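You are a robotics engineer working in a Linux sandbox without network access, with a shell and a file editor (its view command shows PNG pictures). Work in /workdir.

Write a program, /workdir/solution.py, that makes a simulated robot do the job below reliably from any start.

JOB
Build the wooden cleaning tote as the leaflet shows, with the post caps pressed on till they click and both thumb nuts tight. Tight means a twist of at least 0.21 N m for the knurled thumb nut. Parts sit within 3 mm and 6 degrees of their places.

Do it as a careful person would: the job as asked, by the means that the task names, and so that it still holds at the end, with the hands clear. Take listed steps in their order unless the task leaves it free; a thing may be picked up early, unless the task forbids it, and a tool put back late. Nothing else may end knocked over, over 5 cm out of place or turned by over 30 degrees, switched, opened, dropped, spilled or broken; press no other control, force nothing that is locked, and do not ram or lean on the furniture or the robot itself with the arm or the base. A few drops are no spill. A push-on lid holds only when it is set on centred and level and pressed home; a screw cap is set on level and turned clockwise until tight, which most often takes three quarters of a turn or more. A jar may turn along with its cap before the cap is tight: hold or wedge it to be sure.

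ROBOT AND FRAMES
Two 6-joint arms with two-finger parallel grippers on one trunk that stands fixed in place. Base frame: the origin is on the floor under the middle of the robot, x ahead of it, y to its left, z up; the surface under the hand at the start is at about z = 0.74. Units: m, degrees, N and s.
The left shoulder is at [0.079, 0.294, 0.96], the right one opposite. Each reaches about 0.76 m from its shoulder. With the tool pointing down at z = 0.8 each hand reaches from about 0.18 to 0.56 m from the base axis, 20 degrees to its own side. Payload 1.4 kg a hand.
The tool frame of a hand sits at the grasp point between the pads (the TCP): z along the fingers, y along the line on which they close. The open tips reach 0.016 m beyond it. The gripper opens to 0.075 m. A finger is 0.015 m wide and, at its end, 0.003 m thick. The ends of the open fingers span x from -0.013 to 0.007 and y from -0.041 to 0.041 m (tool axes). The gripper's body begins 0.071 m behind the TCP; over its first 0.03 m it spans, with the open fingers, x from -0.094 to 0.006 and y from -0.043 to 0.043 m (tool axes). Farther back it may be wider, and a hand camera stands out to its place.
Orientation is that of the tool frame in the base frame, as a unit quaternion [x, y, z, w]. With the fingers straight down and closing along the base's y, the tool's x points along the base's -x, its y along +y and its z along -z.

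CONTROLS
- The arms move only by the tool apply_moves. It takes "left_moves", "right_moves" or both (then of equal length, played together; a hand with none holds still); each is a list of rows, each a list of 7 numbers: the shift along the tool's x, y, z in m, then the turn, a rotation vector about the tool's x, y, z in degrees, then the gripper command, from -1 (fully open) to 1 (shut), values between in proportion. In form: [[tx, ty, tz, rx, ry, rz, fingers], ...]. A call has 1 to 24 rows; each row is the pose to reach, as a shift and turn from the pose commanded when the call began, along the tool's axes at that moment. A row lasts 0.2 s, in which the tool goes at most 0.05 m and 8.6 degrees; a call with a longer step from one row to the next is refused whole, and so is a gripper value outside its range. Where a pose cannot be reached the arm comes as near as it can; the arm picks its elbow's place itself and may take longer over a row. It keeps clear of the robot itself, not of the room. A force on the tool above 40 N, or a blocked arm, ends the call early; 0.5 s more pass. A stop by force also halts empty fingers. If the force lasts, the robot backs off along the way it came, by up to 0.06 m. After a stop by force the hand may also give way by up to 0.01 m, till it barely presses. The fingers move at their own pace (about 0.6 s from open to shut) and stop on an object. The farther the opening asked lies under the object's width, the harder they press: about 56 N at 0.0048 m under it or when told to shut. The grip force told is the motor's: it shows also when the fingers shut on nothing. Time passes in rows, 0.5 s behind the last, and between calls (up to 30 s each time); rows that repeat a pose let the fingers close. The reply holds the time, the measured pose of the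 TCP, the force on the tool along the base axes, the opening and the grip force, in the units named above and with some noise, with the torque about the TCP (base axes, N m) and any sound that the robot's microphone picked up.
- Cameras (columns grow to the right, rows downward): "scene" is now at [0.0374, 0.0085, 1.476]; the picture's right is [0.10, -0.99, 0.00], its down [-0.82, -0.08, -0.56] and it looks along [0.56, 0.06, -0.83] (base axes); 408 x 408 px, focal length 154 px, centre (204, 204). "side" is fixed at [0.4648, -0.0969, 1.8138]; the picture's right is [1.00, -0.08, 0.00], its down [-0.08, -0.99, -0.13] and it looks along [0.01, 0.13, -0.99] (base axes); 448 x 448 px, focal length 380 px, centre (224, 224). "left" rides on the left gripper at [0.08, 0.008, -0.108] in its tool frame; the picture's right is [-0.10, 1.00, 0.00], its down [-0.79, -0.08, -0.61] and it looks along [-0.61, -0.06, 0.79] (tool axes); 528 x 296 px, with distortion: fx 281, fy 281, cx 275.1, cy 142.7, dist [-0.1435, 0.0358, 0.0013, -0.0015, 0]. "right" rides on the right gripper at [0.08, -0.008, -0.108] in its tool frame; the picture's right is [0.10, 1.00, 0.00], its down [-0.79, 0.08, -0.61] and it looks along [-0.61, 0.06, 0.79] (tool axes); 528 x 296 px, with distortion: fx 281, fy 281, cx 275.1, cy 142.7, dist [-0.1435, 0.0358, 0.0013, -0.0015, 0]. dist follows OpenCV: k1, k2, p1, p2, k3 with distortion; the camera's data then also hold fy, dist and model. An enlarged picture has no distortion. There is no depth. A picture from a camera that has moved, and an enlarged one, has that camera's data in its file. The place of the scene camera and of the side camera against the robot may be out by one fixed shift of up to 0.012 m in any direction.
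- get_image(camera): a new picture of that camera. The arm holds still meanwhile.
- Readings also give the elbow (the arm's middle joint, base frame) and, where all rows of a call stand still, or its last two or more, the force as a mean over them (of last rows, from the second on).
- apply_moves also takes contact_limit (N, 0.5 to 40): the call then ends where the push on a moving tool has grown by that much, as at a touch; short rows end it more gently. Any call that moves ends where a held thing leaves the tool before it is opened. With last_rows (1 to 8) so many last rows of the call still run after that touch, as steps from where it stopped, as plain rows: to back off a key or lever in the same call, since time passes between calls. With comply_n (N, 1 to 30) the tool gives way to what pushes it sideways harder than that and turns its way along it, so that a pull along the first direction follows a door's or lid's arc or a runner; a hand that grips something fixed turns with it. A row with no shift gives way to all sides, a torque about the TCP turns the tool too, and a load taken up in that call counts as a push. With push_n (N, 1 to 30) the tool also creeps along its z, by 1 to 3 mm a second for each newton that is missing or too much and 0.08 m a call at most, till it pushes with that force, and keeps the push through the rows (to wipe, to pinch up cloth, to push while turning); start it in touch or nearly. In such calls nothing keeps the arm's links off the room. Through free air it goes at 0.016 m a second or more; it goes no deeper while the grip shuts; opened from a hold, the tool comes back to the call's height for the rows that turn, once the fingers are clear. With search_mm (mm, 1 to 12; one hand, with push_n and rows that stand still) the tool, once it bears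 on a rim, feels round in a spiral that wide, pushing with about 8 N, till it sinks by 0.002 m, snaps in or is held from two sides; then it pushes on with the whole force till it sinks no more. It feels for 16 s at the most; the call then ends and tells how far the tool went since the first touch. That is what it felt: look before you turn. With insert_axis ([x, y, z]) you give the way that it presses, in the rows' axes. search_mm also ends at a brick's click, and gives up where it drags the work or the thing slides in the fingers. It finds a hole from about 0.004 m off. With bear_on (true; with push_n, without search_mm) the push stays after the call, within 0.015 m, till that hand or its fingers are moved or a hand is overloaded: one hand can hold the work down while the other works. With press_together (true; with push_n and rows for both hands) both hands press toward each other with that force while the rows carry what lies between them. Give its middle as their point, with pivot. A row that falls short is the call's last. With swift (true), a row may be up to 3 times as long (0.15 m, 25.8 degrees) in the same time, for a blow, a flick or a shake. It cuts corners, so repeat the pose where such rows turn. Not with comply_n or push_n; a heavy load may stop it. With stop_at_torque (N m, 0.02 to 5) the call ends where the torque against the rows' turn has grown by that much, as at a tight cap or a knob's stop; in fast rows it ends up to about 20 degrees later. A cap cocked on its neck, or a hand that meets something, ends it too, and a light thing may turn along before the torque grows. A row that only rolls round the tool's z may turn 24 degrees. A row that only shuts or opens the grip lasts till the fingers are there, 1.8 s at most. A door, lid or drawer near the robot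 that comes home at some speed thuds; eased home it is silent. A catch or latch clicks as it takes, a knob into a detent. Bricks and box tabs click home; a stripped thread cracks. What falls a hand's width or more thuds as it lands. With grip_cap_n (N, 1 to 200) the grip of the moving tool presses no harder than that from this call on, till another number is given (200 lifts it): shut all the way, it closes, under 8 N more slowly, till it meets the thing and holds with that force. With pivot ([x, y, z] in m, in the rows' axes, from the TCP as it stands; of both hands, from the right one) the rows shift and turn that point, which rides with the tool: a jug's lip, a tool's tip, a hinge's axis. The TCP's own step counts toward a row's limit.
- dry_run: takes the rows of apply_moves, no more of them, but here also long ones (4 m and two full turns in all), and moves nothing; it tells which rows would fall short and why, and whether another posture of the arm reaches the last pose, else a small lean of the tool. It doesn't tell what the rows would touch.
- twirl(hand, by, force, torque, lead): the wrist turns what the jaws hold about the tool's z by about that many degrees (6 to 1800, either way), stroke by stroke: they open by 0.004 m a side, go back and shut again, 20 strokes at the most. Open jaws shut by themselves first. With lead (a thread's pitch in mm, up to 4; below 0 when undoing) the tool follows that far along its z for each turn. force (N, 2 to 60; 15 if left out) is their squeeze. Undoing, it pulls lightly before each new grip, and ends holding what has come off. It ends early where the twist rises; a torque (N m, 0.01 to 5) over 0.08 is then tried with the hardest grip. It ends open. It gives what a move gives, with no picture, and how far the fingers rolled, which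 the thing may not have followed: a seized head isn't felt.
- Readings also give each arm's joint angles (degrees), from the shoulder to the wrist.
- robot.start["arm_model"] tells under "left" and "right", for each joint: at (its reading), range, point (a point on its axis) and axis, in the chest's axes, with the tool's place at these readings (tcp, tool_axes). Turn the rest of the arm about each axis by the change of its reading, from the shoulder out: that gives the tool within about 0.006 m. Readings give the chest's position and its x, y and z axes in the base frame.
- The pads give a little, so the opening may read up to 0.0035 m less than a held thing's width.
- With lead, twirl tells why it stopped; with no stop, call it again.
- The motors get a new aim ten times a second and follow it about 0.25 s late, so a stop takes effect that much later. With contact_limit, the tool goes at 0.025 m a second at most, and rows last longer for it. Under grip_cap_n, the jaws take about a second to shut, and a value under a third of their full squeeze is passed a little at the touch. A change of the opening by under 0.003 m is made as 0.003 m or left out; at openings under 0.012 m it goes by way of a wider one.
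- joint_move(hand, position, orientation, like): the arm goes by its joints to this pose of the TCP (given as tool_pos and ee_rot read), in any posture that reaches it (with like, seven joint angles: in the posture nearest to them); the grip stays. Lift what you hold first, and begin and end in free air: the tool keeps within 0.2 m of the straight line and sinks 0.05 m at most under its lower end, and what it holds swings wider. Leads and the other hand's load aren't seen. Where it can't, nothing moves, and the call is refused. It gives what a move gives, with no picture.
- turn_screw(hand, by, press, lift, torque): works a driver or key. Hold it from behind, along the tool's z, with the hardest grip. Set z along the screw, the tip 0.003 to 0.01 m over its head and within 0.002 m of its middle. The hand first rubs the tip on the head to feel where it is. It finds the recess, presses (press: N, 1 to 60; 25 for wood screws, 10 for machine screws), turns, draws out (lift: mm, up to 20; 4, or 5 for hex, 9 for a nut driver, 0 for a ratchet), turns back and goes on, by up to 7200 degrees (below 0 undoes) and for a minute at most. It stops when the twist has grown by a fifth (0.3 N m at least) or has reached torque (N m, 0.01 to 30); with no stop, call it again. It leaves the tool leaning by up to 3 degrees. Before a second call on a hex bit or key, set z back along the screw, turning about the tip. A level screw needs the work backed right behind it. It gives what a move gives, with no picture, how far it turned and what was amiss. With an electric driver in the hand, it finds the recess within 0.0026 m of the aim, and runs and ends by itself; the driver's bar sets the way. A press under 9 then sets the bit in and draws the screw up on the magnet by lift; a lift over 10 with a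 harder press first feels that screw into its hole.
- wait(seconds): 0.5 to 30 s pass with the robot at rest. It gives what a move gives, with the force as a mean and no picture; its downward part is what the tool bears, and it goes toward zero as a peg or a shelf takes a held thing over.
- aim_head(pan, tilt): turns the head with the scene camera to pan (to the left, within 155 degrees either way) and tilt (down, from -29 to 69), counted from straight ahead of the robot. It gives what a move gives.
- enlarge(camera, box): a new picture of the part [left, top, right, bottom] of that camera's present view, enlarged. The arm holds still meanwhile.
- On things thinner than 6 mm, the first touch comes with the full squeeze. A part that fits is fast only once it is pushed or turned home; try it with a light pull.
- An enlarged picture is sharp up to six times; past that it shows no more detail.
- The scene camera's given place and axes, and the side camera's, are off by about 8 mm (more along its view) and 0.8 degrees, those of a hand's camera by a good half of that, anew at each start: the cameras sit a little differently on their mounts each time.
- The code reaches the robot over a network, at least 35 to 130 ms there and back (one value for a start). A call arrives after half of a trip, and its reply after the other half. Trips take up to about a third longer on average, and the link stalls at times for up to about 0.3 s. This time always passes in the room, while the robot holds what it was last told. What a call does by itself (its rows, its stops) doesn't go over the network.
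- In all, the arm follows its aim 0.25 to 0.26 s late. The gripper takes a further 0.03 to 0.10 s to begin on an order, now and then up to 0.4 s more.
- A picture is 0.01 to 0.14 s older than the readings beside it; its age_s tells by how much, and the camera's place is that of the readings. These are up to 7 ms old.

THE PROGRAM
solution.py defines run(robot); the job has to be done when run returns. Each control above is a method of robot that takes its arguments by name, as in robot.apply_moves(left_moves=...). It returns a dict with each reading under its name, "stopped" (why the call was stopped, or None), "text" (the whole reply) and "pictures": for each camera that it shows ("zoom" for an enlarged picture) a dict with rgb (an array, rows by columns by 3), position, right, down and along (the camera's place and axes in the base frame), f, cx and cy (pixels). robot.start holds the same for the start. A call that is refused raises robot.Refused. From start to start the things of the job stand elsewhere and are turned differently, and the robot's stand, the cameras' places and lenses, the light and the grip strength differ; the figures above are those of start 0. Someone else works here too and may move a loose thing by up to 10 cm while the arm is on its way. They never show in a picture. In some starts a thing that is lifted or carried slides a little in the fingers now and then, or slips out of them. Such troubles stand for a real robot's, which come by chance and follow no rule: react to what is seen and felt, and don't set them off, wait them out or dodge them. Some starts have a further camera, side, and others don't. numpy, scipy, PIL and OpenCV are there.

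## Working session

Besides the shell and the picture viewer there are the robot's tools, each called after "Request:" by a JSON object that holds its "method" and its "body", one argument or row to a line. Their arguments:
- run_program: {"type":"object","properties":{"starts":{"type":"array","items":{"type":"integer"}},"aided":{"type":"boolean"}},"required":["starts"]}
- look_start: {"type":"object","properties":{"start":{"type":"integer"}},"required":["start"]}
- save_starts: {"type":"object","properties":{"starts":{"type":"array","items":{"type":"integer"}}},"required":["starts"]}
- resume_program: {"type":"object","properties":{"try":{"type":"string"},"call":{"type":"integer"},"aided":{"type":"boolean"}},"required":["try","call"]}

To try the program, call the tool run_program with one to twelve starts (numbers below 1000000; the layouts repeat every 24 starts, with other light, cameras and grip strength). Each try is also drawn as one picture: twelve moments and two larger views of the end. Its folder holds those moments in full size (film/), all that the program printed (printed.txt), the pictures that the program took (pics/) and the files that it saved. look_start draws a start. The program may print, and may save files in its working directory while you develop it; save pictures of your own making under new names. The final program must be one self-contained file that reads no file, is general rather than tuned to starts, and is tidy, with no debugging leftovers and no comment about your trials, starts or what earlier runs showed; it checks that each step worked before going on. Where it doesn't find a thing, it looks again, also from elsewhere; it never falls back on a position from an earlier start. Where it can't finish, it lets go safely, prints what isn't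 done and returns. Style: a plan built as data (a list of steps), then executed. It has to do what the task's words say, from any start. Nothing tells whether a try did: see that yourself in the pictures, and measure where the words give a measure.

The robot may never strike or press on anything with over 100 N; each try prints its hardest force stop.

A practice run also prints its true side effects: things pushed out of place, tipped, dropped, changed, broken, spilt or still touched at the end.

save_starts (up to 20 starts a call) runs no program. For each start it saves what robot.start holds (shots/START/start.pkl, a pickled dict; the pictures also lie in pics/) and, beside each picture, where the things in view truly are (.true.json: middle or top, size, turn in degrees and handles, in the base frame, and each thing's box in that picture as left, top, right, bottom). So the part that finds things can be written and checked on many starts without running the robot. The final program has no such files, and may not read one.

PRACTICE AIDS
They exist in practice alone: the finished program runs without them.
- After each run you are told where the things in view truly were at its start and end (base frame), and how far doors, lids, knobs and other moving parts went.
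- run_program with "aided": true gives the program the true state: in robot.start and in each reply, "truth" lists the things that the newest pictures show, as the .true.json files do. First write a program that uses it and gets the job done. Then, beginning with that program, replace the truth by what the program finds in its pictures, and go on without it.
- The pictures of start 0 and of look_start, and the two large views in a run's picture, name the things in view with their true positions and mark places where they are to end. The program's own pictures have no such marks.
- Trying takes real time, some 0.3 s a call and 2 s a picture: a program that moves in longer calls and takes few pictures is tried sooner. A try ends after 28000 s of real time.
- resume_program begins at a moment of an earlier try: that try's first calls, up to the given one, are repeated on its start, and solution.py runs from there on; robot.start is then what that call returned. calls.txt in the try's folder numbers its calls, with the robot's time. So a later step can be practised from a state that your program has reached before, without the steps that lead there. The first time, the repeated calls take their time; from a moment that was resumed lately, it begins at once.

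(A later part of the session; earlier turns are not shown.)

```bash
cd /workdir; for s in 2 5 14 20; do echo "=== $s"; grep "OVER\|UPRIGHT\|PRINT\|CRASH\|cannot\|find.*True\|REPLY\|False s" runs/029_start$s/out.txt | cut -c1-220; done
```

```text
=== 2
[  11    9]  find base up 1 True [400.2 -12.4 740.4] (7.1)
[  11    9]  find leaflet up 1 True [ 608.  -289.9  740.7] (2.7)
[  11    9]  find rack up 1 True [436.8 226.5 740.4] (4.6)
[  11    9]  find bar up 1 True [630.8 -32.8 747.4] (3.0)
[  11    9]  find post up 1 True [ 386.8 -198.5  780.3] (1.6)
[  11    9]  find post up 1 True [ 325.5 -422.6  780.3] (1.2)
[  11    9]  find post up 1 True [ 356.1 -252.3  780.2] (1.0)
[  11    9]  find post up 1 True [ 255.4 -214.4  780.2] (0.8)
[  11    9]  find nut up 1 True [ 305.1 -268.   747.7] (0.2)
[  11    9]  find nut up 1 True [ 467.1 -247.4  747.6] (0.2)
[  11    9]  find cap up 1 True [ 412.1 -357.3  751.1] (0.4)
[  11    9]  find cap up 1 True [ 254.4 -325.2  751.1] (0.3)
[  11    9]  find cap up 1 True [ 557.6 -296.3  751.1] (0.3)
[  11    9]  find cap up 1 True [ 549.3 -408.4  751.1] (0.2)
[  52  110]   OVER nut up 1 False ['s0.68 e244', 's0.46 e117']
[  72  140]   OVER nut up -0 False ['s0.74 e266', 's0.72 e272']
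[  91  164] OVERTURNED nut [ 410.3 -460.9  748.6] -0.9999984507051206
[ 101  172]  find nut up 1 True [ 407.4 -456.4  748.9] (0.2)
[ 104  182]   OVER nut up 1 True ['s0.73 e265', 's0.65 e300']
[ 104  182] PRINT stand_up: the nut lies the other way round 
[ 107  186]   OVER nut up -1 False ['s0.64 e254', 's0.69 e247']
[ 125  212]   OVER nut up -0 False ['s0.79 e282', 's0.55 e197']
[ 144  236]   OVER nut up 1 False ['s0.80 e217', 's0.50 e141']
[ 144  236] UPRIGHT nut
[ 147  241]   OVER nut up 1 False ['s0.80 e291', 's0.52 e166']
[ 165  267]   OVER nut up 0 False ['s0.73 e300', 's0.67 e225']
[ 183  290] OVERTURNED nut [ 310.5 -538.   749.3] -0.9999996177512471
[ 193  297]  find nut up 1 True [ 309.3 -535.4  749.3] (0.2)
[ 196  305]   OVER nut up 1 True ['s0.68 e240', 's0.67 e318']
[ 196  305] PRINT stand_up: the nut lies the other way round 
[ 199  311]   OVER nut up -1 False ['s0.61 e229', 's0.65 e218']
[ 217  338]   OVER nut up 0 False ['s0.80 e298', 's0.56 e218']
[ 239  364]   OVER nut up 1 False ['s0.80 e222', 's0.49 e132']
[ 239  364] UPRIGHT nut
[ 243  373]   OVER cap up 1 False ['s0.90 e357', 's0.94 e195']
[ 263  401]   OVER cap up -0 False ['s0.63 e237', 's0.50 e131']
[ 277  421] OVERTURNED cap [ 414.  -387.1  753.4] -0.9999945195194365
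[ 287  429]  find cap up -1 True [ 417.8 -385.8  753.6] (0.3)
[ 290  440]   OVER cap up -1 False ['s0.73 e256', 's0.34 e25']
[ 307  465]   OVER cap up 0 False ['s0.86 e331', 's0.62 e157']
[ 326  490]   OVER cap up 1 False ['s0.86 e333', 's0.94 e189']
[ 326  490] UPRIGHT cap
[ 330  498]   OVER cap up 1 False ['s0.66 e221', 's0.82 e160']
[ 347  524] OVERTURNED cap [263.3 -11.3 756.7] 0.0018696513668008774
[ 358  535]  find cap up 0 True [259.7  -9.8 756.5] (1.3)
[ 362  548]   OVER cap up 0 False ['s0.69 e252', 's0.65 e169']
[ 380  572]   OVER cap up 1 False ['s0.77 e281', 's0.93 e193']
[ 380  572] UPRIGHT cap
[ 380  572] PRINT The tote is built. 
=== 5
[  11   10]  find base up 1 True [423.4 154.7 739. ] (6.6)
[  11   10]  find leaflet up 1 True [ 571.3 -133.5  739.3] (3.4)
[  11   10]  find rack up 1 True [394.4 360.6 738.8] (5.0)
[  11   10]  find bar up 1 True [257.3 144.5 745.4] (2.9)
[  11   10]  find post up 1 True [230.1  11.3 778.3] (1.8)
[  11   10]  find post up 1 True [ 379.1 -330.1  778.2] (1.5)
[  11   10]  find post up 1 True [379.8 -99.1 778.2] (1.4)
[  11   10]  find post up 1 True [ 492.3 -248.4  778.2] (1.0)
[  11   10]  find nut up 1 True [ 305.8 -163.9  745.8] (0.2)
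[  11   10]  find nut up 1 True [282.8 -38.6 745.8] (0.2)
[  11   10]  find cap up 1 True [ 319.3 -283.2  749.2] (0.4)
[  11   10]  find cap up 1 True [477.5 -59.  749.2] (0.3)
[  11   10]  find cap up 1 True [ 382.  -429.6  749.2] (0.2)
[  11   10]  find cap up 1 True [ 500.4 -372.8  749.2] (0.2)
[  50  102]   OVER nut up 1 False ['s0.83 e314', 's0.57 e219']
[  70  128]   OVER nut up -0 False ['s0.73 e301', 's0.71 e310']
[  85  150] OVERTURNED nut [ 313.8 -173.5  746.2] -0.999999733525529
[  96  160]  find nut up 1 True [ 309.5 -166.6  746.1] (0.2)
[ 100  173]   OVER nut up 1 True ['s0.72 e259', 's0.70 e352']
[ 100  173] PRINT stand_up: the nut lies the other way round 
[ 103  179]   OVER nut up -1 False ['s0.65 e260', 's0.65 e222']
[ 124  209]   OVER nut up -0 False ['s0.78 e285', 's0.56 e210']
[ 140  229]   OVER nut up 1 False ['s0.84 e320', 's0.57 e224']
[ 140  229] UPRIGHT nut
[ 144  239]   OVER nut up 1 False ['s0.83 e315', 's0.58 e230']
[ 164  268]   OVER nut up 0 True ['s0.65 e265', 's0.71 e327']
[ 164  268] PRINT overturn: the nut lies the other way round 
[ 168  277]   OVER nut up 0 True ['s0.69 e274', 's0.75 e360']
[ 168  277] PRINT overturn: the nut lies the other way round 
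[ 172  287]   OVER nut up 0 True ['s0.67 e270', 's0.71 e329']
[ 172  287] PRINT overturn: the nut lies the other way round 
[ 176  295]   OVER nut up 0 True ['s0.69 e277', 's0.77 e375']
[ 176  295] PRINT overturn: the nut lies the other way round 
[ 182  314]   OVER nut up -0 False ['s0.68 e311', 's0.77 e276']
[ 197  335] OVERTURNED nut [352.1 -32.  747.7] -0.9999933040190951
[ 208  348]  find nut up 1 True [350.9 -34.5 747.5] (0.3)
[ 212  364]   OVER nut up 1 True ['s0.71 e250', 's0.67 e308']
[ 212  364] PRINT stand_up: the nut lies the other way round 
[ 215  372]   OVER nut up -1 False ['s0.59 e214', 's0.60 e193']
[ 237  404]   OVER nut up 0 False ['s0.78 e283', 's0.55 e201']
[ 255  427]   OVER nut up 1 False ['s0.83 e305', 's0.49 e135']
[ 255  427] UPRIGHT nut
[ 258  435]   see#168 cap False s0.12 e-48 su11 tier0/3 white d [ 4.8 -1.4  0.8 -0.1 -0.8  0. ] 
[ 258  435] PRINT overturn: something has been moved 
[ 268  442]  find cap up 1 True [ 372.4 -225.8  751. ] (0.2)
[ 272  456]   OVER cap up 1 False ['s0.90 e352', 's0.97 e201']
[ 291  485]   OVER cap up 0 False ['s0.68 e208', 's0.46 e103']
[ 293  488] PRINT overturn: something holds the hand back 
[ 308  510]   OVER cap up 0 False ['s0.69 e276', 's0.45 e107']
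[ 322  532] OVERTURNED cap [ 350.8 -184.6  751. ] -0.9999931919964961
[ 332  540]  find cap up 1 True [ 351.1 -185.5  751. ] (0.4)
[ 335  550]   OVER cap up 1 True ['s0.45 e111', 's0.69 e218']
[ 335  550] PRINT stand_up: the cap lies the other way round 
[ 339  558]   OVER cap up -1 False ['s0.72 e255', 's0.38 e53']
[ 359  601]   OVER cap up 0 False ['s0.82 e342', 's0.76 e223']
[ 378  628]   OVER cap up 1 False ['s0.77 e283', 's0.87 e175']
[ 378  628] UPRIGHT cap
[ 383  641]   OVER cap up 1 False ['s0.84 e333', 's0.98 e277']
[ 401  666] OVERTURNED cap [ 289.1 -208.9  754. ] 0.002699941503695579
[ 412  677]  find cap up 0 True [ 287.9 -206.5  754.2] (0.7)
[ 416  690]   OVER cap up 0 False ['s0.78 e316', 's0.68 e189']
[ 437  713]   OVER cap up 1 False ['s0.78 e279', 's0.95 e193']
[ 437  713] UPRIGHT cap
[ 437  713] PRINT The tote is built. 
=== 14
[  11   11]  find base up 1 True [489.2 105.2 740.3] (7.1)
[  11   11]  find leaflet up 1 True [ 610.1 -178.8  740.7] (2.9)
[  11   11]  find rack up 1 True [493.3 375.8 740.4] (5.0)
[  11   11]  find bar up 1 True [294.1  36.7 747.1] (2.9)
[  11   11]  find post up 1 True [411.1 -71.8 780. ] (1.7)
[  11   11]  find post up 1 True [ 420.2 -222.4  779.9] (1.4)
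[  11   11]  find post up 1 True [ 494.6 -219.6  779.9] (1.4)
[  11   11]  find post up 1 True [ 421.4 -133.4  779.9] (1.0)
[  11   11]  find nut up 1 True [307.7 134.2 747.4] (0.2)
[  11   11]  find nut up 1 True [ 540.4 -177.1  747.4] (0.1)
[  11   11]  find cap up 1 True [258.7 -82.5 750.9] (0.3)
[  11   11]  find cap up 1 True [ 546.5 -116.   750.9] (0.3)
[  11   11]  find cap up 1 True [487.8 -60.4 750.9] (0.3)
[  11   11]  find cap up 1 True [ 465.6 -440.   750.8] (0.2)
[  51  104]   OVER nut up 1 False ['s0.83 e301', 's0.56 e212']
[  69  131]   OVER nut up -0 False ['s0.68 e268', 's0.67 e203']
[  86  154] OVERTURNED nut [309.9 164.4 745.8] -0.9999997309770214
[  97  164]  find nut up 1 True [308.2 164.3 745.6] (0.2)
[ 101  176]   OVER nut up 1 True ['s0.68 e235', 's0.66 e312']
[ 101  176] PRINT stand_up: the nut lies the other way round 
[ 107  195]   OVER nut up -1 False ['s0.59 e212', 's0.65 e214']
[ 130  236]   OVER nut up 0 False ['s0.82 e311', 's0.56 e219']
[ 151  260]   OVER nut up 1 False ['s0.74 e191', 's0.49 e129']
[ 151  260] UPRIGHT nut
[ 157  278]   OVER nut up 1 False ['s0.78 e311', 's0.51 e160']
[ 181  312]   OVER nut up -0 True ['s0.74 e308', 's0.75 e358']
[ 181  312] PRINT overturn: the nut lies the other way round 
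[ 185  321]   OVER nut up 0 True ['s0.64 e186', 's0.71 e227']
[ 185  321] PRINT overturn: the nut lies the other way round 
[ 189  330]   OVER nut up -0 False ['s0.70 e225', 's0.65 e192']
[ 204  352] OVERTURNED nut [ 330.9 -210.6  746.4] -0.9999997703864407
[ 215  363]  find nut up 1 True [ 327.8 -210.   746.3] (0.2)
[ 219  374]   OVER nut up 1 True ['s0.74 e272', 's0.67 e318']
[ 219  374] PRINT stand_up: the nut lies the other way round 
[ 222  381]   OVER nut up -1 False ['s0.60 e226', 's0.62 e204']
[ 240  417]   see#150 post False s0.36 e22 su8 tier0/3 wood d [-2.2 -0.1  0.1 -0.1  0.3  0.6] 
[ 241  417]   OVER nut up 0 False ['s0.82 e314', 's0.55 e214']
[ 261  443]   OVER nut up 1 False ['s0.81 e221', 's0.49 e135']
[ 261  443] UPRIGHT nut
[ 265  454]   OVER cap up 1 False ['s0.84 e410', 's0.97 e279']
[ 284  483]   OVER cap up 0 False ['s0.67 e232', 's0.41 e69']
[ 291  492] PRINT overturn: something holds the hand back 
[ 306  513]   OVER cap up 0 False ['s0.67 e272', 's0.54 e169']
[ 312  521] PRINT overturn: something holds the hand back 
[ 327  541]   OVER cap up 0 False ['s0.81 e277', 's0.58 e201']
[ 342  561] OVERTURNED cap [346.2 -58.7 750.1] -0.9999999787782099
[ 353  574]  find cap up -1 True [346.8 -59.1 750. ] (0.5)
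[ 357  587]   OVER cap up -1 False ['s0.69 e235', 's0.33 e17']
[ 378  631]   OVER cap up -0 False ['s0.82 e337', 's0.70 e197']
[ 395  654]   OVER cap up 1 False ['s0.77 e278', 's0.87 e167']
[ 395  654] UPRIGHT cap
[ 400  667]   OVER cap up 1 False ['s0.67 e221', 's0.56 e129']
[ 415  689] OVERTURNED cap [ 327.6 -185.9  753.1] 0.0061778347324044115
[ 426  699]  find cap up 0 True [ 328.9 -184.6  753.3] (0.9)
[ 430  714]   OVER cap up 0 False ['s0.63 e231', 's0.51 e146']
[ 447  736]   OVER cap up 1 False ['s0.66 e220', 's0.50 e118']
[ 447  736] UPRIGHT cap
[ 447  736] PRINT The tote is built. 
=== 20
[  11   10]  find base up 1 True [438.7 113.8 740. ] (6.5)
[  11   10]  find leaflet up 1 True [ 549.4 -256.8  740.6] (3.5)
[  11   10]  find rack up 1 True [458.7 347.5 740.1] (5.1)
[  11   10]  find bar up 1 True [366.  -98.2 746.8] (2.6)
[  11   10]  find post up 1 True [ 261.3 -424.5  779.8] (1.9)
[  11   10]  find post up 1 True [ 232.4 -203.   779.8] (1.2)
[  11   10]  find post up 1 True [ 459.9 -393.7  779.8] (1.2)
[  11   10]  find post up 1 True [ 453.5 -236.7  779.7] (1.0)
[  11   10]  find nut up 1 True [ 207.2 -252.1  747.3] (0.3)
[  11   10]  find nut up 1 True [ 298.3 -220.4  747.2] (0.3)
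[  11   10]  find cap up 1 True [211.6 -57.9 750.8] (0.5)
[  11   10]  find cap up 1 True [468.3 -79.2 750.7] (0.4)
[  11   10]  find cap up 1 True [ 304.8 -351.3  750.6] (0.3)
[  11   10]  find cap up 1 True [ 336.8 -475.5  750.6] (0.3)
[  51  106]   OVER nut up 1 False ['s0.79 e288', 's0.54 e203']
[  72  134]   OVER nut up -0 True ['s0.51 e170', 's0.62 e253']
[  72  134] PRINT overturn: the nut lies the other way round 
[  76  143]   OVER nut up 0 True ['s0.72 e293', 's0.79 e390']
[  76  143] PRINT overturn: the nut lies the other way round 
[  80  152]   OVER nut up -0 True ['s0.75 e315', 's0.75 e358']
[  80  152] PRINT overturn: the nut lies the other way round 
[  84  161]   OVER nut up -0 False ['s0.71 e289', 's0.76 e279']
[ 100  186] OVERTURNED nut [ 385.5 -383.8  752.3] -0.9999998137020695
[ 110  194]  find nut up 1 True [ 379.6 -389.2  752. ] (0.2)
[ 113  203]   OVER nut up 1 False ['s0.75 e276', 's0.51 e178']
[ 132  226]   OVER nut up 1 False ['s0.79 e314', 's0.53 e207']
[ 132  226] UPRIGHT nut
[ 135  233]   OVER nut up 1 False ['s0.81 e303', 's0.57 e230']
[ 152  261]   see#108 nut False s0.08 e-50 su3 tier0/3 white d [ 0.1  1.3 -3.7  0.3  0.2 -0. ] 
[ 152  261] PRINT overturn: something has been moved 
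[ 162  267]  find nut up 0 True [ 350.5 -511.5  756.1] (0.5)
[ 165  275]   OVER nut up -0 True ['s0.42 e102', 's0.60 e229']
[ 165  275] PRINT overturn: the nut lies the other way round 
[ 168  281]   OVER nut up -0 True ['s0.55 e191', 's0.76 e251']
[ 168  281] PRINT overturn: the nut lies the other way round 
[ 171  286]   OVER nut up -0 False ['s0.72 e244', 's0.64 e191']
[ 188  311] OVERTURNED nut [ 413.7 -539.7  749.4] -0.9999995428676971
[ 198  319]  find nut up 1 True [ 411.  -534.4  749.1] (0.2)
[ 201  327]   OVER nut up 1 True ['s0.70 e256', 's0.65 e314']
[ 201  327] PRINT stand_up: the nut lies the other way round 
[ 204  332]   OVER nut up -1 False ['s0.58 e205', 's0.59 e178']
[ 222  359]   OVER nut up -0 False ['s0.73 e250', 's0.54 e191']
[ 229  369] REPLY apply_moves stopped in row 7 (right hand): the held thing left the tool; the commanded pose is now the measured one ['stopped in row 7 (right hand): the held thing left the tool; the commanded pose is n
[ 229  369] PRINT stand_up: the arm was stopped in row 7 (right hand): the held thing left the tool; the commanded pose is now the measured one 
[ 240  376]  find nut up 0 True [ 257.7 -521.4  756.2] (0.7)
[ 243  385]   OVER nut up -0 False []
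[ 243  385] PRINT stand_up: the nut is not as it was seen before 
[ 256  400]   OVER nut up -0 False []
[ 256  400] PRINT stand_up: the nut is not as it was seen before 
[ 266  407]  find nut up 0 True [ 258.2 -521.1  755.6] (0.4)
[ 270  417]   OVER nut up -0 False ['s0.59 e229', 's0.65 e244']
[ 275  424] PRINT stand_up: something holds the hand back 
[ 279  436]   OVER cap up 1 False ['s0.85 e330', 's0.96 e267']
[ 301  477]   OVER cap up 0 False ['s0.60 e199', 's0.40 e67']
[ 301  477]   see#266 cap False s0.35 e31 su2 tier0/1 wood d [ 0.2  0.2  0.1  0.  -0.1  0.1] 
[ 301  477] PRINT overturn: the cap is not as it was seen before 
[ 314  494]   OVER cap up 0 False ['s0.60 e190', 's0.55 e168']
[ 314  494]   see#291 cap False s0.39 e60 su5 tier0/1 wood d [ 0.6 -0.2  0.9  0.1 -0.1 -0. ] 
[ 314  494] PRINT overturn: the cap is not as it was seen before 
[ 324  503]  find cap up 0 True [291.1 245.4 756.6] (1.1)
[ 328  515]   OVER cap up 0 False ['s0.79 e265', 's0.37 e45']
[ 345  541] OVERTURNED cap [293.4 238.  752.6] -0.9999992888251559
[ 355  548]  find cap up -1 True [294.3 237.9 752.9] (0.2)
[ 359  565]   OVER cap up -1 False ['s0.70 e251', 's0.37 e43']
[ 380  611]   OVER cap up -0 False ['s0.82 e337', 's0.70 e194']
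[ 399  637]   OVER cap up 1 False ['s0.79 e285', 's0.91 e179']
[ 399  637] UPRIGHT cap
[ 404  651]   OVER cap up 1 False ['s0.89 e447', 's0.97 e280']
[ 423  677] OVERTURNED cap [ 331.9 -234.5  756.5] 0.003185930634899515
[ 434  688]  find cap up 0 True [ 328.1 -231.8  756.8] (0.6)
[ 438  700]   OVER cap up 0 False ['s0.82 e341', 's0.67 e185']
[ 455  721]   OVER cap up 1 False ['s0.83 e384', 's0.97 e272']
[ 455  721] UPRIGHT cap
[ 455  721] PRINT The tote is built. 
```

```bash
cd /workdir; cat build.sh; cat tmp/flip.py; cat tmp/hooks.py; wc -l src/*
```

```text
#!/bin/bash
# usage: build.sh [extra dev files...]
cd /workdir; cat src/*.py "$@" > solution.py; python3 -m py_compile solution.py && echo built $(wc -l < solution.py)

def back_rolls(kind, rim):
    rests = [rest.T for rest in KINDS[kind].rests]
    for before, after in zip(rests, rests[1:]):
        for yaw, tilt in ((0, 45), (180, -36)):
            grasp = pose(rot=before[:3, :3].T) @ pointing(np.zeros(3), yaw * DEG, tilt * DEG) @ shift(-MM, 0, -10 * MM)
            yield raised(grasp, rim * MM), inverse(rests[0]) @ raised(after, 1.2 * MM) @ turn("y", -9 * DEG)
def overturn(job, kind, k, goal):
    normal, part = HANDLING[kind], job.world.all(kind)[k]
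    for _ in range(3):
        job.empty_hand()
        n = [r is part.rest for r in KINDS[kind].rests].index(True)
        if n >= goal: break
        H = [Handling(28, 50, 45, 7, 7, 24, False, [], 2, list(back_rolls(kind, .5 if kind == 'nut' else -2))[2 * m:2 * m + 2]) for m in (0, 1)]
        def going_on(thing, spot, later):
            if n: return 0
            HANDLING[kind] = H[1]; rest = KINDS[kind].rests[1]
            c = min(job.planner.picks(arm, thing, where=job.world.table.world() @ planar(spot @ inverse(rest.T)) @ rest.T)[0].min() for arm in job.arms)
            HANDLING[kind] = H[0]; return min(c, 40) - 17
        HANDLING[kind] = H[n]; job.planner.going_on = going_on
        try: carry, spot = job.planner.ferry(part)
        finally: HANDLING[kind] = normal; del job.planner.going_on
        if spot is None: log('cannot overturn'); return
        job.take(carry); job.put_down(carry.arm, spot)
    log('OVERTURNED', kind, part.world()[:3, 3] * 1e3, part.T[2, 2]); part.parent = None
    job.recover()
def stand_up(job, kind, k):
    part = job.world.all(kind)[k]; job.empty_hand()
    if not part.known(): raise Trouble('lost')
    for _ in range(4):
        job.move_aside(part)
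        if part.rest is KINDS[kind].rests[0]:
            arm = min(job.arms, key=lambda a: a.parked); job.inspect(arm, part); log('UPRIGHT', kind); return
def soft(fn):
    def f(job, *a):
        attempt(job, Step(fn.__name__, fn, a), 5)
    return f
DEV['plan'] = PLAN[:3] + [Step('x', soft(f), a) for kind, k, g in (('nut', 0, 2), ('nut', 1, 2), ('cap', 0, 2), ('cap', 1, 1)) for f, a in ((overturn, (kind, k, g)), (stand_up, (kind, k)))]


# ==== dev hooks
import sys, time, pickle, os, traceback, builtins
np.set_printoptions(precision=1, suppress=True, linewidth=220)
DEV = dict(n=0, t=0.0, truth=[], job=None, t0=time.time(), calls=0, keep=False, plan=None)
def log(*a): builtins.print('[%4d %4.0f]' % (DEV['calls'], DEV['t']), *a, file=DEV['out'])
def print(*a): log("PRINT", *a, traceback.format_exc() if isinstance(sys.exc_info()[1], ValueError) else "")
class Spy:
    def __init__(s, r): s.r = r; s.start = r.start; s.Refused = r.Refused
    def __getattr__(s, k):
        def f(**kw):
            rep = getattr(s.r, k)(**kw); DEV['calls'] += 1
            DEV['t'] = rep.get('t', DEV['t']); DEV['truth'] = rep.get('truth') or DEV['truth']
            extra = [l for l in rep['text'].split('\n') if k in ('apply_moves', 'twirl', 'wait') and l.strip() and not l.startswith(('left_', 'right_', 'chest', 'head', 't:', 'truth', 'stops so far', 'left joints allow', 'right joints allow'))]
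            if rep.get('stopped') or extra: log('REPLY', k, rep.get('stopped'), extra)
            return rep
        return f
def truth_err(thing):
    if not DEV['truth'] or not thing.known(): return ''
    c = apply(thing.world(), thing.shape.ball()[0])
    ts = [t for t in DEV['truth'] if thing.kind in t['name']]
    if not ts: return ''
    t = min(ts, key=lambda t: norm(c - t['centre']))
    return 'err %s tilt %s' % ((c - t['centre']) * 1e3, t['tilt']) if norm(c - t['centre']) < .03 else 'err far'
def overlay(pic, items, bad):
    im = np.ascontiguousarray((255 * (np.clip(pic.rgb[:, :, ::-1], 0, 255) / 255.) ** .75).astype(np.uint8))
    k = 1.5 if im.shape[1] < 600 else 1
    im = cv2.resize(im, None, fx=k, fy=k, interpolation=cv2.INTER_CUBIC)
    for fit, T in items:
        for u in ((pic.project(apply(T, fit.visible(T, 1200)[0])) + .5) * k).astype(int): im[u[1], u[0]] = (0, 0, 255) if bad else (0, 255, 0)
    return im
_best = Fit.best
def best(s, twists=None):
    m = _best(s, twists)
    if m is not None: DEV.setdefault('fits', []).append((s, m))
    return m
Fit.best = best
_update = Belief.update
def update(s, frame, camera, match): DEV['used'] = match; _update(s, frame, camera, match)
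Belief.update = update
_observe = World.observe
def observe(s, pic, thing, whole=False, slacks=()):
    DEV['fits'] = []; before = inverse(pic.camera.world()) @ thing.world()
    r = _observe(s, pic, thing, whole, slacks); fits = DEV['fits']; DEV['n'] += 1
    if fits:
        k = [m is DEV['used'] for _, m in fits].index(True) if r else 0; f, m = fits[k]
        log('  see#%d' % DEV['n'], thing.kind, r, 's%.2f e%d su%.0f' % (m.score, m.evidence, f.surprise(m)), 'tier%d/%d' % (k, len(fits)), f.colour(m.T, ()), 'd', to_twist(inverse(before) @ m.T) / ([MM] * 3 + [DEG] * 3), truth_err(thing))
        cv2.imwrite('o%04d.jpg' % DEV['n'], overlay(pic, [(f, m.T)], not r), [cv2.IMWRITE_JPEG_QUALITY, 80])
        if (DEV['keep'] or (thing.kind == 'panel' and isinstance(thing.parent, Tool))) and pic.camera is not s.head:
            pickle.dump(dict(kind=thing.kind, held=isinstance(thing.parent, Tool), seated=thing.parent is s.base, rgb=pic.raw, f=pic.f, c=pic.centre + .5, dist=pic.dist, covered=pic.covered, T=m.T, ok=r, prior=(f.T, f.cov), cast=pic.camera.cast,
                         kids=[(c.kind, c.seat) for c in s.children(thing)] if whole else [],
                         others=[(t.kind, inverse(pic.camera.world()) @ t.world()) for t in s.things if t.known() and t is not thing and t.kind in KINDS and not (whole and t.parent is thing)]), open('k%04d.pkl' % DEV['n'], 'wb'))
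    else: log('  see', thing.kind, r)
    return r
World.observe = observe
_pic = Picture.__init__
def pic_init(s, data, camera): _pic(s, data, camera); s.raw = data['rgb']
Picture.__init__ = pic_init
def traced(cls, name, show=lambda s, a, r: ''):
    fn = getattr(cls, name)
    def w(s, *a, **k):
        t = time.process_time(); r = fn(s, *a, **k); log(' ' + name, show(s, a, r), '(%.1f)' % (time.process_time() - t)); return r
    setattr(cls, name, w)
def where(arm):
    T = arm.tool.world(); return '%s p%s q%s' % (arm.side[0], (T[:3, 3] * 1e3).round(), (arm.tool.q / DEG).round())
traced(Arm, 'swing', lambda s, a, r: where(s))
_route = Space.route
def route(s, a, b, **k):
    r = _route(s, a, b, **k); q = np.linspace(r[:-1], r[1:], 31, axis=1).reshape(-1, 6); room = s.room(q)[0] * 1e3
    log('  route room %.0f mid %.0f %.0f' % (room[0], room[12:-12].min(), room[-1]), 'via', (r[1:3] / DEG).round().astype(int).ravel()); return r
Space.route = route
traced(Arm, 'grip', lambda s, a, r: '%.1f' % (s.gap() * 1e3))
traced(Arm, 'settle', lambda s, a, r: '%s %s' % (r, (s.miss(a[0], a[1]) * 1e3).ravel()))
traced(Planner, 'carry', lambda s, a, r: '%.1f %s' % (r.cost, r.arm and r.arm.side))
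traced(Planner, 'ferry', lambda s, a, r: '%s %s %.1f %s %s' % (a[0].kind, a[0].world()[:2, 3] * 1e3, r[0].cost, r[0].arm and r[0].arm.side, r[0].arm and r[1][:2, 3] * 1e3))
traced(Planner, 'hindrance', lambda s, a, r: '%s by %s' % (a[0].kind, r[0] and r[0].kind))
traced(Planner, 'hemmed_in', lambda s, a, r: [(t.kind, (t.world()[:2, 3] * 1e3).round()) for t in r])
traced(Planner, 'best_haul', lambda s, a, r: '%s %.1f %s %s -> %s turn %.0f blockers %s' % (a[0].kind, r.cost, r.arm.side, r.path[0][:2, 3] * 1e3, r.path[-1][:2, 3] * 1e3, wrap(heading(r.path[-1]) - heading(r.path[0])) / DEG, [t.kind for t in r.blockers]))
_over = World.turned_over
def turned_over(s, pic, part):
    DEV['fits'] = []; up = part.T[2, 2]; r = _over(s, pic, part)
    log('  OVER', part.kind, 'up %.0f' % up, r, ['s%.2f e%d' % (m.score, m.evidence) for _, m in DEV['fits']]); return r
World.turned_over = turned_over
traced(Insertion, 'lower', lambda s, a, r: '%s %s %.1f' % (s.seat.kind, r, s.height() * 1e3))
traced(Job, 'check_seat', lambda s, a, r: '%s %s %s' % (a[1].kind, (a[1].T[:3, 3] - a[1].seat[:3, 3]) * 1e3, truth_err(a[1])))
traced(Job, 'recover', lambda s, a, r: 'missing %s' % [t.kind for t in s.world.missing()])
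traced(Job, 'survey', lambda s, a, r: 'missing %s' % [t.kind for t in s.world.missing()])
traced(World, 'find', lambda s, a, r: '%s up %.0f %s %s' % (a[1].kind, a[2].T[2, 2], r, a[1].world()[:3, 3] * 1e3 if r else ''))
traced(Tightening, 'sight', lambda s, a, r: 'h %.1f yaw %.1f %s' % (s.height() * 1e3, heading(s.world.base.world()) / DEG, s.world.base.world()[:2, 3] * 1e3))
traced(Tightening, 'prove', lambda s, a, r: '%s %s' % (r, tq(s.arm)))
traced(Tightening, 'turn_once', lambda s, a, r: '%s n%d' % (r, len(s.stroke)))
def tq(arm):
    F = np.array(arm.reply[arm.side + '_ft_force']); M = np.array(arm.reply[arm.side + '_torque'])
    return 'Mz %.2f F %s lag %.1f q6 %.1f' % (M[2], F, to_twist(inverse(arm.read()) @ arm.command)[5] / DEG, arm.tool.q[5] / DEG)
import re
START = int((re.findall(r'start(\d+)', os.getcwd()) or [-1])[0])
_send = Arm.send
def send(s, commands, torque=None):
    r = _send(s, commands, torque)
    if torque: log('    turned', r, tq(s))
    ins = DEV.get('ins')
    if ins and ins.arm is s and s.load():
        e = apply(inverse(ins.fixture.world() @ ins.seat.T), apply(s.tool.world(), ins.points())) - apply(ins.turn, ins.feet)
        lag = (s.command[:3, 3] - s.read()[:3, 3]) * 1e3
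        log('    .%d' % len(commands), (e[:1 + (abs(ins.feet[0, 0]) > .001)] * 1e3).ravel(), 'lag', lag, 'F', np.array(s.reply[s.side + '_ft_force']), 'M', np.array(s.reply[s.side + '_torque']) * 1e3)
    return r
Arm.send = send
_ins = Insertion.run
def ins_run(s):
    DEV['ins'] = s
    try: _ins(s)
    finally: DEV['ins'] = None
Insertion.run = ins_run
def seated_truth():
    log('TRUTH', [(t['name'][-4:], t['foot_top_z'], t['tilt']) for t in DEV['truth'] if t['foot_top_z'][0] > .747 or t['tilt'] > 3])
_attempt = attempt
def attempt(job, step, n):
    log('STEP', step.name, 'real %.0f cpu %.0f' % (time.time() - DEV['t0'], time.process_time()))
    return _attempt(job, step, n)
_run = run
def run(robot):
    DEV['out'] = open('out.txt', 'w', buffering=1)
    log(os.getcwd())
    try: _run(Spy(robot), DEV['plan'] or PLAN)
    except Exception: log('CRASH', traceback.format_exc()); builtins.print('CRASH')
    seated_truth(); log('END real %.0f cpu %.0f' % (time.time() - DEV['t0'], time.process_time()))
   130 src/00_head.py
    65 src/10_kin.py
   242 src/20_shapes.py
   227 src/30_vision.py
   117 src/35_filter.py
   307 src/38_world.py
   121 src/40_space.py
   184 src/50_arm.py
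   398 src/60_choose.py
   423 src/70_job.py
   299 src/75_insert.py
    66 src/80_plan.py
  2579 total
```

```bash
cd /workdir; cat src/00_head.py src/20_shapes.py
```

```text
"""Builds the wooden cleaning tote with a two-armed robot.

The cameras feed one Kalman filter that holds the arms' joint errors, the
cameras' mounts and the pose of every part; it is corrected by fitting edge
models to the pictures.  The job is a list of steps (PLAN) that run() executes.
Units are metres and radians unless a name says otherwise.
"""
import itertools
from collections import Counter, namedtuple
from contextlib import contextmanager, suppress

import cv2
import numpy as np
from scipy.linalg import block_diag
from scipy.spatial import ConvexHull
from scipy.spatial.transform import Rotation

MM = 1e-3
DEG = np.pi / 180
TABLE_Z = 0.74
UP = np.array([0.0, 0.0, 1.0])


class Trouble(Exception):
    """An attempt did not work out; the step may be tried again."""


class Blocked(Trouble):
    """The arm was stopped by the force on it."""


class OutOfReach(Trouble):
    """The arm went as far as it can, and no harm is done."""


class Misjudged(Trouble):
    """A closer look calls for a new plan; nothing has been touched."""


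class Unclear(Trouble):
    """A part is in the fingers, but the picture does not show how."""


# ---------------------------------------------------------------- geometry

def pose(p=(0, 0, 0), rot=None):
    T = np.eye(4)
    T[:3, 3] = p
    if rot is not None:
        T[:3, :3] = rot
    return T


def shift(x=0.0, y=0.0, z=0.0):
    """A translation; arrays give a stack of them."""
    p = np.stack(np.broadcast_arrays(x, y, z), -1)
    T = np.tile(np.eye(4), p.shape[:-1] + (1, 1))
    T[..., :3, 3] = p
    return T


def turn(axis, angle):
    """A rotation about the x, y or z axis; an array gives a stack of them."""
    i, j = {"x": (1, 2), "y": (2, 0), "z": (0, 1)}[axis]
    T = np.tile(np.eye(4), np.shape(angle) + (1, 1))
    T[..., i, i] = T[..., j, j] = np.cos(angle)
    T[..., j, i] = np.sin(angle)
    T[..., i, j] = -np.sin(angle)
    return T


def inverse(T):
    out = np.zeros_like(T)
    out[..., :3, :3] = np.swapaxes(T[..., :3, :3], -1, -2)
    out[..., :3, 3] = -(out[..., :3, :3] @ T[..., :3, 3:])[..., 0]
    out[..., 3, 3] = 1
    return out


def apply(T, points):
    return points @ np.swapaxes(T[..., :3, :3], -1, -2) + (T[:3, 3] if T.ndim == 2 else T[..., None, :3, 3])


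def from_twist(v):
    """The pose for a shift and a rotation vector."""
    return pose(v[:3], Rotation.from_rotvec(v[3:]).as_matrix())


def to_twist(T):
    return np.r_[T[:3, 3], Rotation.from_matrix(T[:3, :3]).as_rotvec()]


def between(A, B, share):
    return A @ from_twist(to_twist(inverse(A) @ B) * share)


def raised(T, height):
    return shift(z=height) @ T


def adjoint(T):
    """Carries a small twist from the axes of T into those of its parent."""
    A = np.zeros((6, 6))
    A[:3, :3] = A[3:, 3:] = T[:3, :3]
    A[:3, 3:] = np.cross(T[:3, 3], T[:3, :3].T).T
    return A


def heading(T):
    return np.arctan2(T[..., 1, 0], T[..., 0, 0])


def planar(T):
    """The place and the heading of a pose, without its height and its tilt."""
    return shift(T[0, 3], T[1, 3]) @ turn("z", heading(T))


def wrap(angle, period=2 * np.pi):
    return (angle + period / 2) % period - period / 2


def norm(v):
    return np.linalg.norm(v, axis=-1)


def spread(mm, deg):
    """The covariance of a pose from its deviations along and about x, y and z."""
    return np.diag(np.r_[np.broadcast_to(mm, 3) * MM, np.broadcast_to(deg, 3) * DEG] ** 2)


# ------------------------------------------------------------------ shapes

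class Shape:
    """Edges to look for, and the boxes and tubes that hide them.  Sizes are given in mm."""

    def __init__(self, core=(), swell=0.0):
        """Core holds points that show the colour; swell is how much thicker along y the shape may seem."""
        self.core, self.swell = np.reshape(core, (-1, 3)) * MM, swell * MM
        self.points, self.tangents = np.zeros((0, 3)), np.zeros((0, 3))
        self.boxes, self.tubes = np.zeros((0, 2, 3)), np.zeros((0, 5))

    def path(self, corners, closed=False):
        corners = np.array(corners, float)
        for a, b in zip(corners, np.roll(corners, -1, 0) if closed else corners[1:]):
            length = norm(b - a)
            n = max(1, round(length))
            self.points = np.vstack([self.points, (a + np.outer(np.arange(n) + 0.5, b - a) / n) * MM])
            self.tangents = np.vstack([self.tangents, np.tile((b - a) / length, (n, 1))])

    def level(self, outline, *heights):
        for z in heights:
            self.path([(x, y, z) for x, y in outline], closed=True)

    def ring(self, r, *heights, at=(0, 0)):
        t = np.linspace(0, 2 * np.pi, round(6 * r) + 6, endpoint=False)
        self.level(np.c_[np.cos(t), np.sin(t)] * r * (1 + t[1] ** 2 / 8) + at, *heights)

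    def solid(self, x, y, z):
        self.boxes = np.vstack([self.boxes, [np.sort([x, y, z]).T * MM]])

    def block(self, x, y, z):
        outline = [(x[0], y[0]), (x[1], y[0]), (x[1], y[1]), (x[0], y[1])]
        self.level(outline, *z)
        for corner in outline:
            self.path([(*corner, h) for h in z])
        self.solid(x, y, z)

    def tube(self, r, z, at=(0, 0)):
        self.tubes = np.vstack([self.tubes, np.array([*at, r, *z]) * MM])

    def plate(self, x, y, r, z):
        """A board with round corners."""
        t = np.linspace(0, np.pi / 2, 7)
        signs = ((1, 1), (-1, 1), (-1, -1), (1, -1))
        self.level([(i * (x - r) + r * np.cos(a + k * np.pi / 2), j * (y - r) + r * np.sin(a + k * np.pi / 2))
                    for k, (i, j) in enumerate(signs) for a in t], *z)
        self.solid((r - x, x - r), (-y, y), z)
        self.solid((-x, x), (r - y, y - r), z)

    def post(self, z, at=(0, 0)):
        half = 11.8
        quarter = np.array([(7, 3), (half, 3), (half, half), (3, half), (3, 7)])
        outline = np.vstack([quarter @ np.linalg.matrix_power([[0, 1], [-1, 0]], k) for k in range(4)])
        self.level(outline + at, *z)
        for corner in outline[np.abs(outline).max(1) == half] + at:
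            self.path([(*corner, h) for h in z])
        self.solid(np.add((-7, 7), at[0]), np.add((-7, 7), at[1]), z)
        for i, j in itertools.product((1, -1), repeat=2):
            self.solid(np.array((3, half)) * i + at[0], np.array((3, half)) * j + at[1], z)

    def include(self, other, T):
        """Adds another shape, which may be turned by right angles about z."""
        self.points = np.vstack([self.points, apply(T, other.points)])
        self.tangents = np.vstack([self.tangents, other.tangents @ T[:3, :3].T])
        self.boxes = np.vstack([self.boxes, np.sort(apply(T, other.boxes), 1)])
        self.tubes = np.vstack([self.tubes, other.tubes + np.r_[T[:2, 3], 0, T[2, 3], T[2, 3]]])

    def bounds(self):
        across = self.tubes[:, 2:3] * (1, 1, 0)
        corners = np.vstack([self.boxes.reshape(-1, 3), self.tubes[:, [0, 1, 3]] - across,
                             self.tubes[:, [0, 1, 4]] + across])
        return corners.min(0), corners.max(0)

    def corners(self):
        return np.array(list(itertools.product(*np.transpose(self.bounds()))))

    def ball(self):
        """The middle and the radius of a ball around the shape."""
        low, high = self.bounds()
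        return (low + high) / 2, norm(high - low) / 2

    def distance(self, points):
        """How far each point is from the solids; negative within them."""
        beyond = [np.maximum(low - points, points - high) for low, high in self.boxes]
        beyond += [np.c_[norm(points[:, :2] - (x, y)) - r, np.maximum(z0 - points[:, 2], points[:, 2] - z1)]
                   for x, y, r, z0, z1 in self.tubes]
        return np.min([norm(np.maximum(b, 0)) + np.minimum(b.max(1), 0) for b in beyond], 0)

    def edges(self, eye):
        """Points and tangents of the edges, with the outlines of tubes as seen from eye."""
        points, tangents = [self.points], [self.tangents]
        for x, y, r, z0, z1 in self.tubes:
            towards = np.arctan2(eye[1] - y, eye[0] - x)
            aside = np.arccos(r / max(r, np.hypot(eye[1] - y, eye[0] - x)))
            z = np.arange(z0 + MM / 2, z1, MM)
            for a in (towards - aside, towards + aside):
                points.append(np.stack(np.broadcast_arrays(x + r * np.cos(a), y + r * np.sin(a), z), 1))
                tangents.append(np.tile(UP, (len(z), 1)))
        return np.vstack(points), np.vstack(tangents)

    def hides(self, points, eye, grown=-0.1 * MM):
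        """Which of the points cannot be seen from eye."""
        ray = eye - points
        ray[np.abs(ray) < 1e-9] = 1e-9
        a = (self.boxes[:, None, 0] - grown - points) / ray
        b = (self.boxes[:, None, 1] + grown - points) / ray
        enter, leave = [np.minimum(a, b).max(2)], [np.maximum(a, b).min(2)]
        flat = (ray[:, :2] ** 2).sum(1)
        for x, y, r, z0, z1 in self.tubes:
            off = points[:, :2] - (x, y)
            mid = -(off * ray[:, :2]).sum(1) / flat
            half = np.sqrt(np.maximum(mid ** 2 - ((off ** 2).sum(1) - (r + grown) ** 2) / flat, 0))
            a, b = (z0 - grown - points[:, 2]) / ray[:, 2], (z1 + grown - points[:, 2]) / ray[:, 2]
            enter.append(np.maximum(mid - half, np.minimum(a, b)))
            leave.append(np.minimum(mid + half, np.maximum(a, b)))
        enter, leave = np.vstack(enter), np.vstack(leave)
        return ((leave > np.maximum(enter, 0)) & (enter < 1)).any(0)


CORNERS = [(i * 110, j * 55) for i in (1, -1) for j in (1, -1)]
MIDDLES = [(0, 55), (0, -55)]


def base_shape():
    s = Shape([(x, y, 15) for x in (-80, -40, 40, 80) for y in (-60, -20, 20, 60)])
    s.plate(131.75, 76.75, 7.8, (2, 15))
    for at in CORNERS:
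        s.level(np.array([(13, 13), (-13, 13), (-13, -13), (13, -13)]) + at, 15)
        s.tube(2.9, (15, 95.5), at)
    for at in MIDDLES:
        s.post((15, 89.7), at)
        s.tube(6, (89.7, 165.1), at)
        s.tube(3.8, (165.1, 190.2), at)
        s.ring(6, 89.7, 165.1, at=at)
        s.ring(3.7, 190.2, at=at)
    return s


def post_shape():
    s = Shape([(0, 0, z) for z in range(-35, 40, 7)])
    s.post((-39.8, 39.8))
    s.ring(4, -39.8, 39.8)
    return s


def panel_shape():
    s = Shape([(x, 0, 36) for x in range(-44, 45, 8)] + [(x, 0, z) for x in (-30, 0, 30) for z in (-20, 10)], 0.5)
    s.block((-47.5, 47.5), (-2, 2), (-37, 37))
    # Seen edge on, the short edges alone tell where a panel ends; so they count several times.
    for x, z, _ in itertools.product((-47.5, 47.5), (-37, 37), range(5)):
        s.path([(x, -1.5, z), (x, 1.5, z)])
    return s


def cap_shape():
    s = Shape(list(itertools.product((-6, 0, 6), (-6, 0, 6), (0,))))
    s.tube(14, (-11, -0.6))
    s.tube(12, (-0.6, 7.3))
    s.solid((-6, 6), (-6, 6), (7.3, 10.5))
    s.ring(14, -11, -0.6)
    s.ring(12, 7.3)
    return s


def nut_shape():
    s = Shape(list(itertools.product((-8, 8), (-8, 0, 8), (0, 5))))
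    s.tube(13.9, (-3.6, 7.5))
    s.tube(9, (-7.5, -3.6))
    s.ring(14, -3.6, 7.5)
    s.ring(9, -7.5)
    s.ring(4.4, -7.5, 7.5)
    return s


def bar_shape():
    s = Shape([(x, y, 0) for x in (-66, -42, -20, 0, 20, 42, 66) for y in (-6, 6)])
    s.plate(73.9, 12.9, 7.7, (-7, 6.7))
    for x in (-55, 55):
        s.ring(4.7, -7, 6.7, at=(x, 0))
    return s


RACK_SLOTS = np.arange(-3, 4) * 34


def rack_shape():
    s = Shape()
    s.block((-40, 40), (-122, 122), (0, 6))
    for y, side in itertools.product(RACK_SLOTS, (1, -1)):
        s.block((-36, 36), (y + side * 3, y + side * 11), (6, 26))
    return s


def leaflet_shape():
    s = Shape()
    s.path([(0, -210, 1), (0, 210, 1), (0, 210, 305), (0, -210, 305)], closed=True)
    s.solid((0, 40), (-210, 210), (0, 305))
    return s


def box_shape(x, y, z):
    s = Shape()
    s.solid(x, y, z)
    return s


def body_shape():
    """The stand, the shoulders and the head's mast, with the distance that the robot itself keeps from them."""
    s = box_shape((-90, 166), (-435, 435), (793, 865))
    s.tube(58, (860, 1020), (60, 300))
    s.tube(58, (860, 1020), (60, -300))
    s.tube(45, (860, 1500))
    return s


def stand_shape():
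    s = box_shape((-80, 162), (-430, 430), (798, 860))
    s.path([(162, -350, 860), (162, 350, 860)])
    return s


BODY, STAND = body_shape(), stand_shape()
UNSEEN = box_shape((250, 750), (-400, 400), (740, 930))


FINGER_BACK = np.array([(6.85, 0, 14.4), (7, 2.7, 15.6), (7.25, 7.67, -12.7), (7.3, 21.1, -44.9)])
FINGER_FRONT = np.array([(6.85, 0, 14.4), (-3.3, 0, 14.4), (-15.9, 0, 1.35), (-22.7, 0.5, -6.1), (-38, 1.5, -23.15)])
FINGER_ROOT = np.array([(20, 0, -68), (20, 24, -68), (-60, 0, -50), (-60, 24, -60)])


def finger_points(points, gap):
    """The same points on both fingers, in mm."""
    return [(points + (0, gap / MM / 2, 0)) * (1, side, 1) for side in (1, -1)]


def fingers_shape(gap):
    s = Shape()
    for outline in finger_points(FINGER_BACK, gap) + finger_points(FINGER_FRONT, gap):
        s.path(outline)
    return s
```

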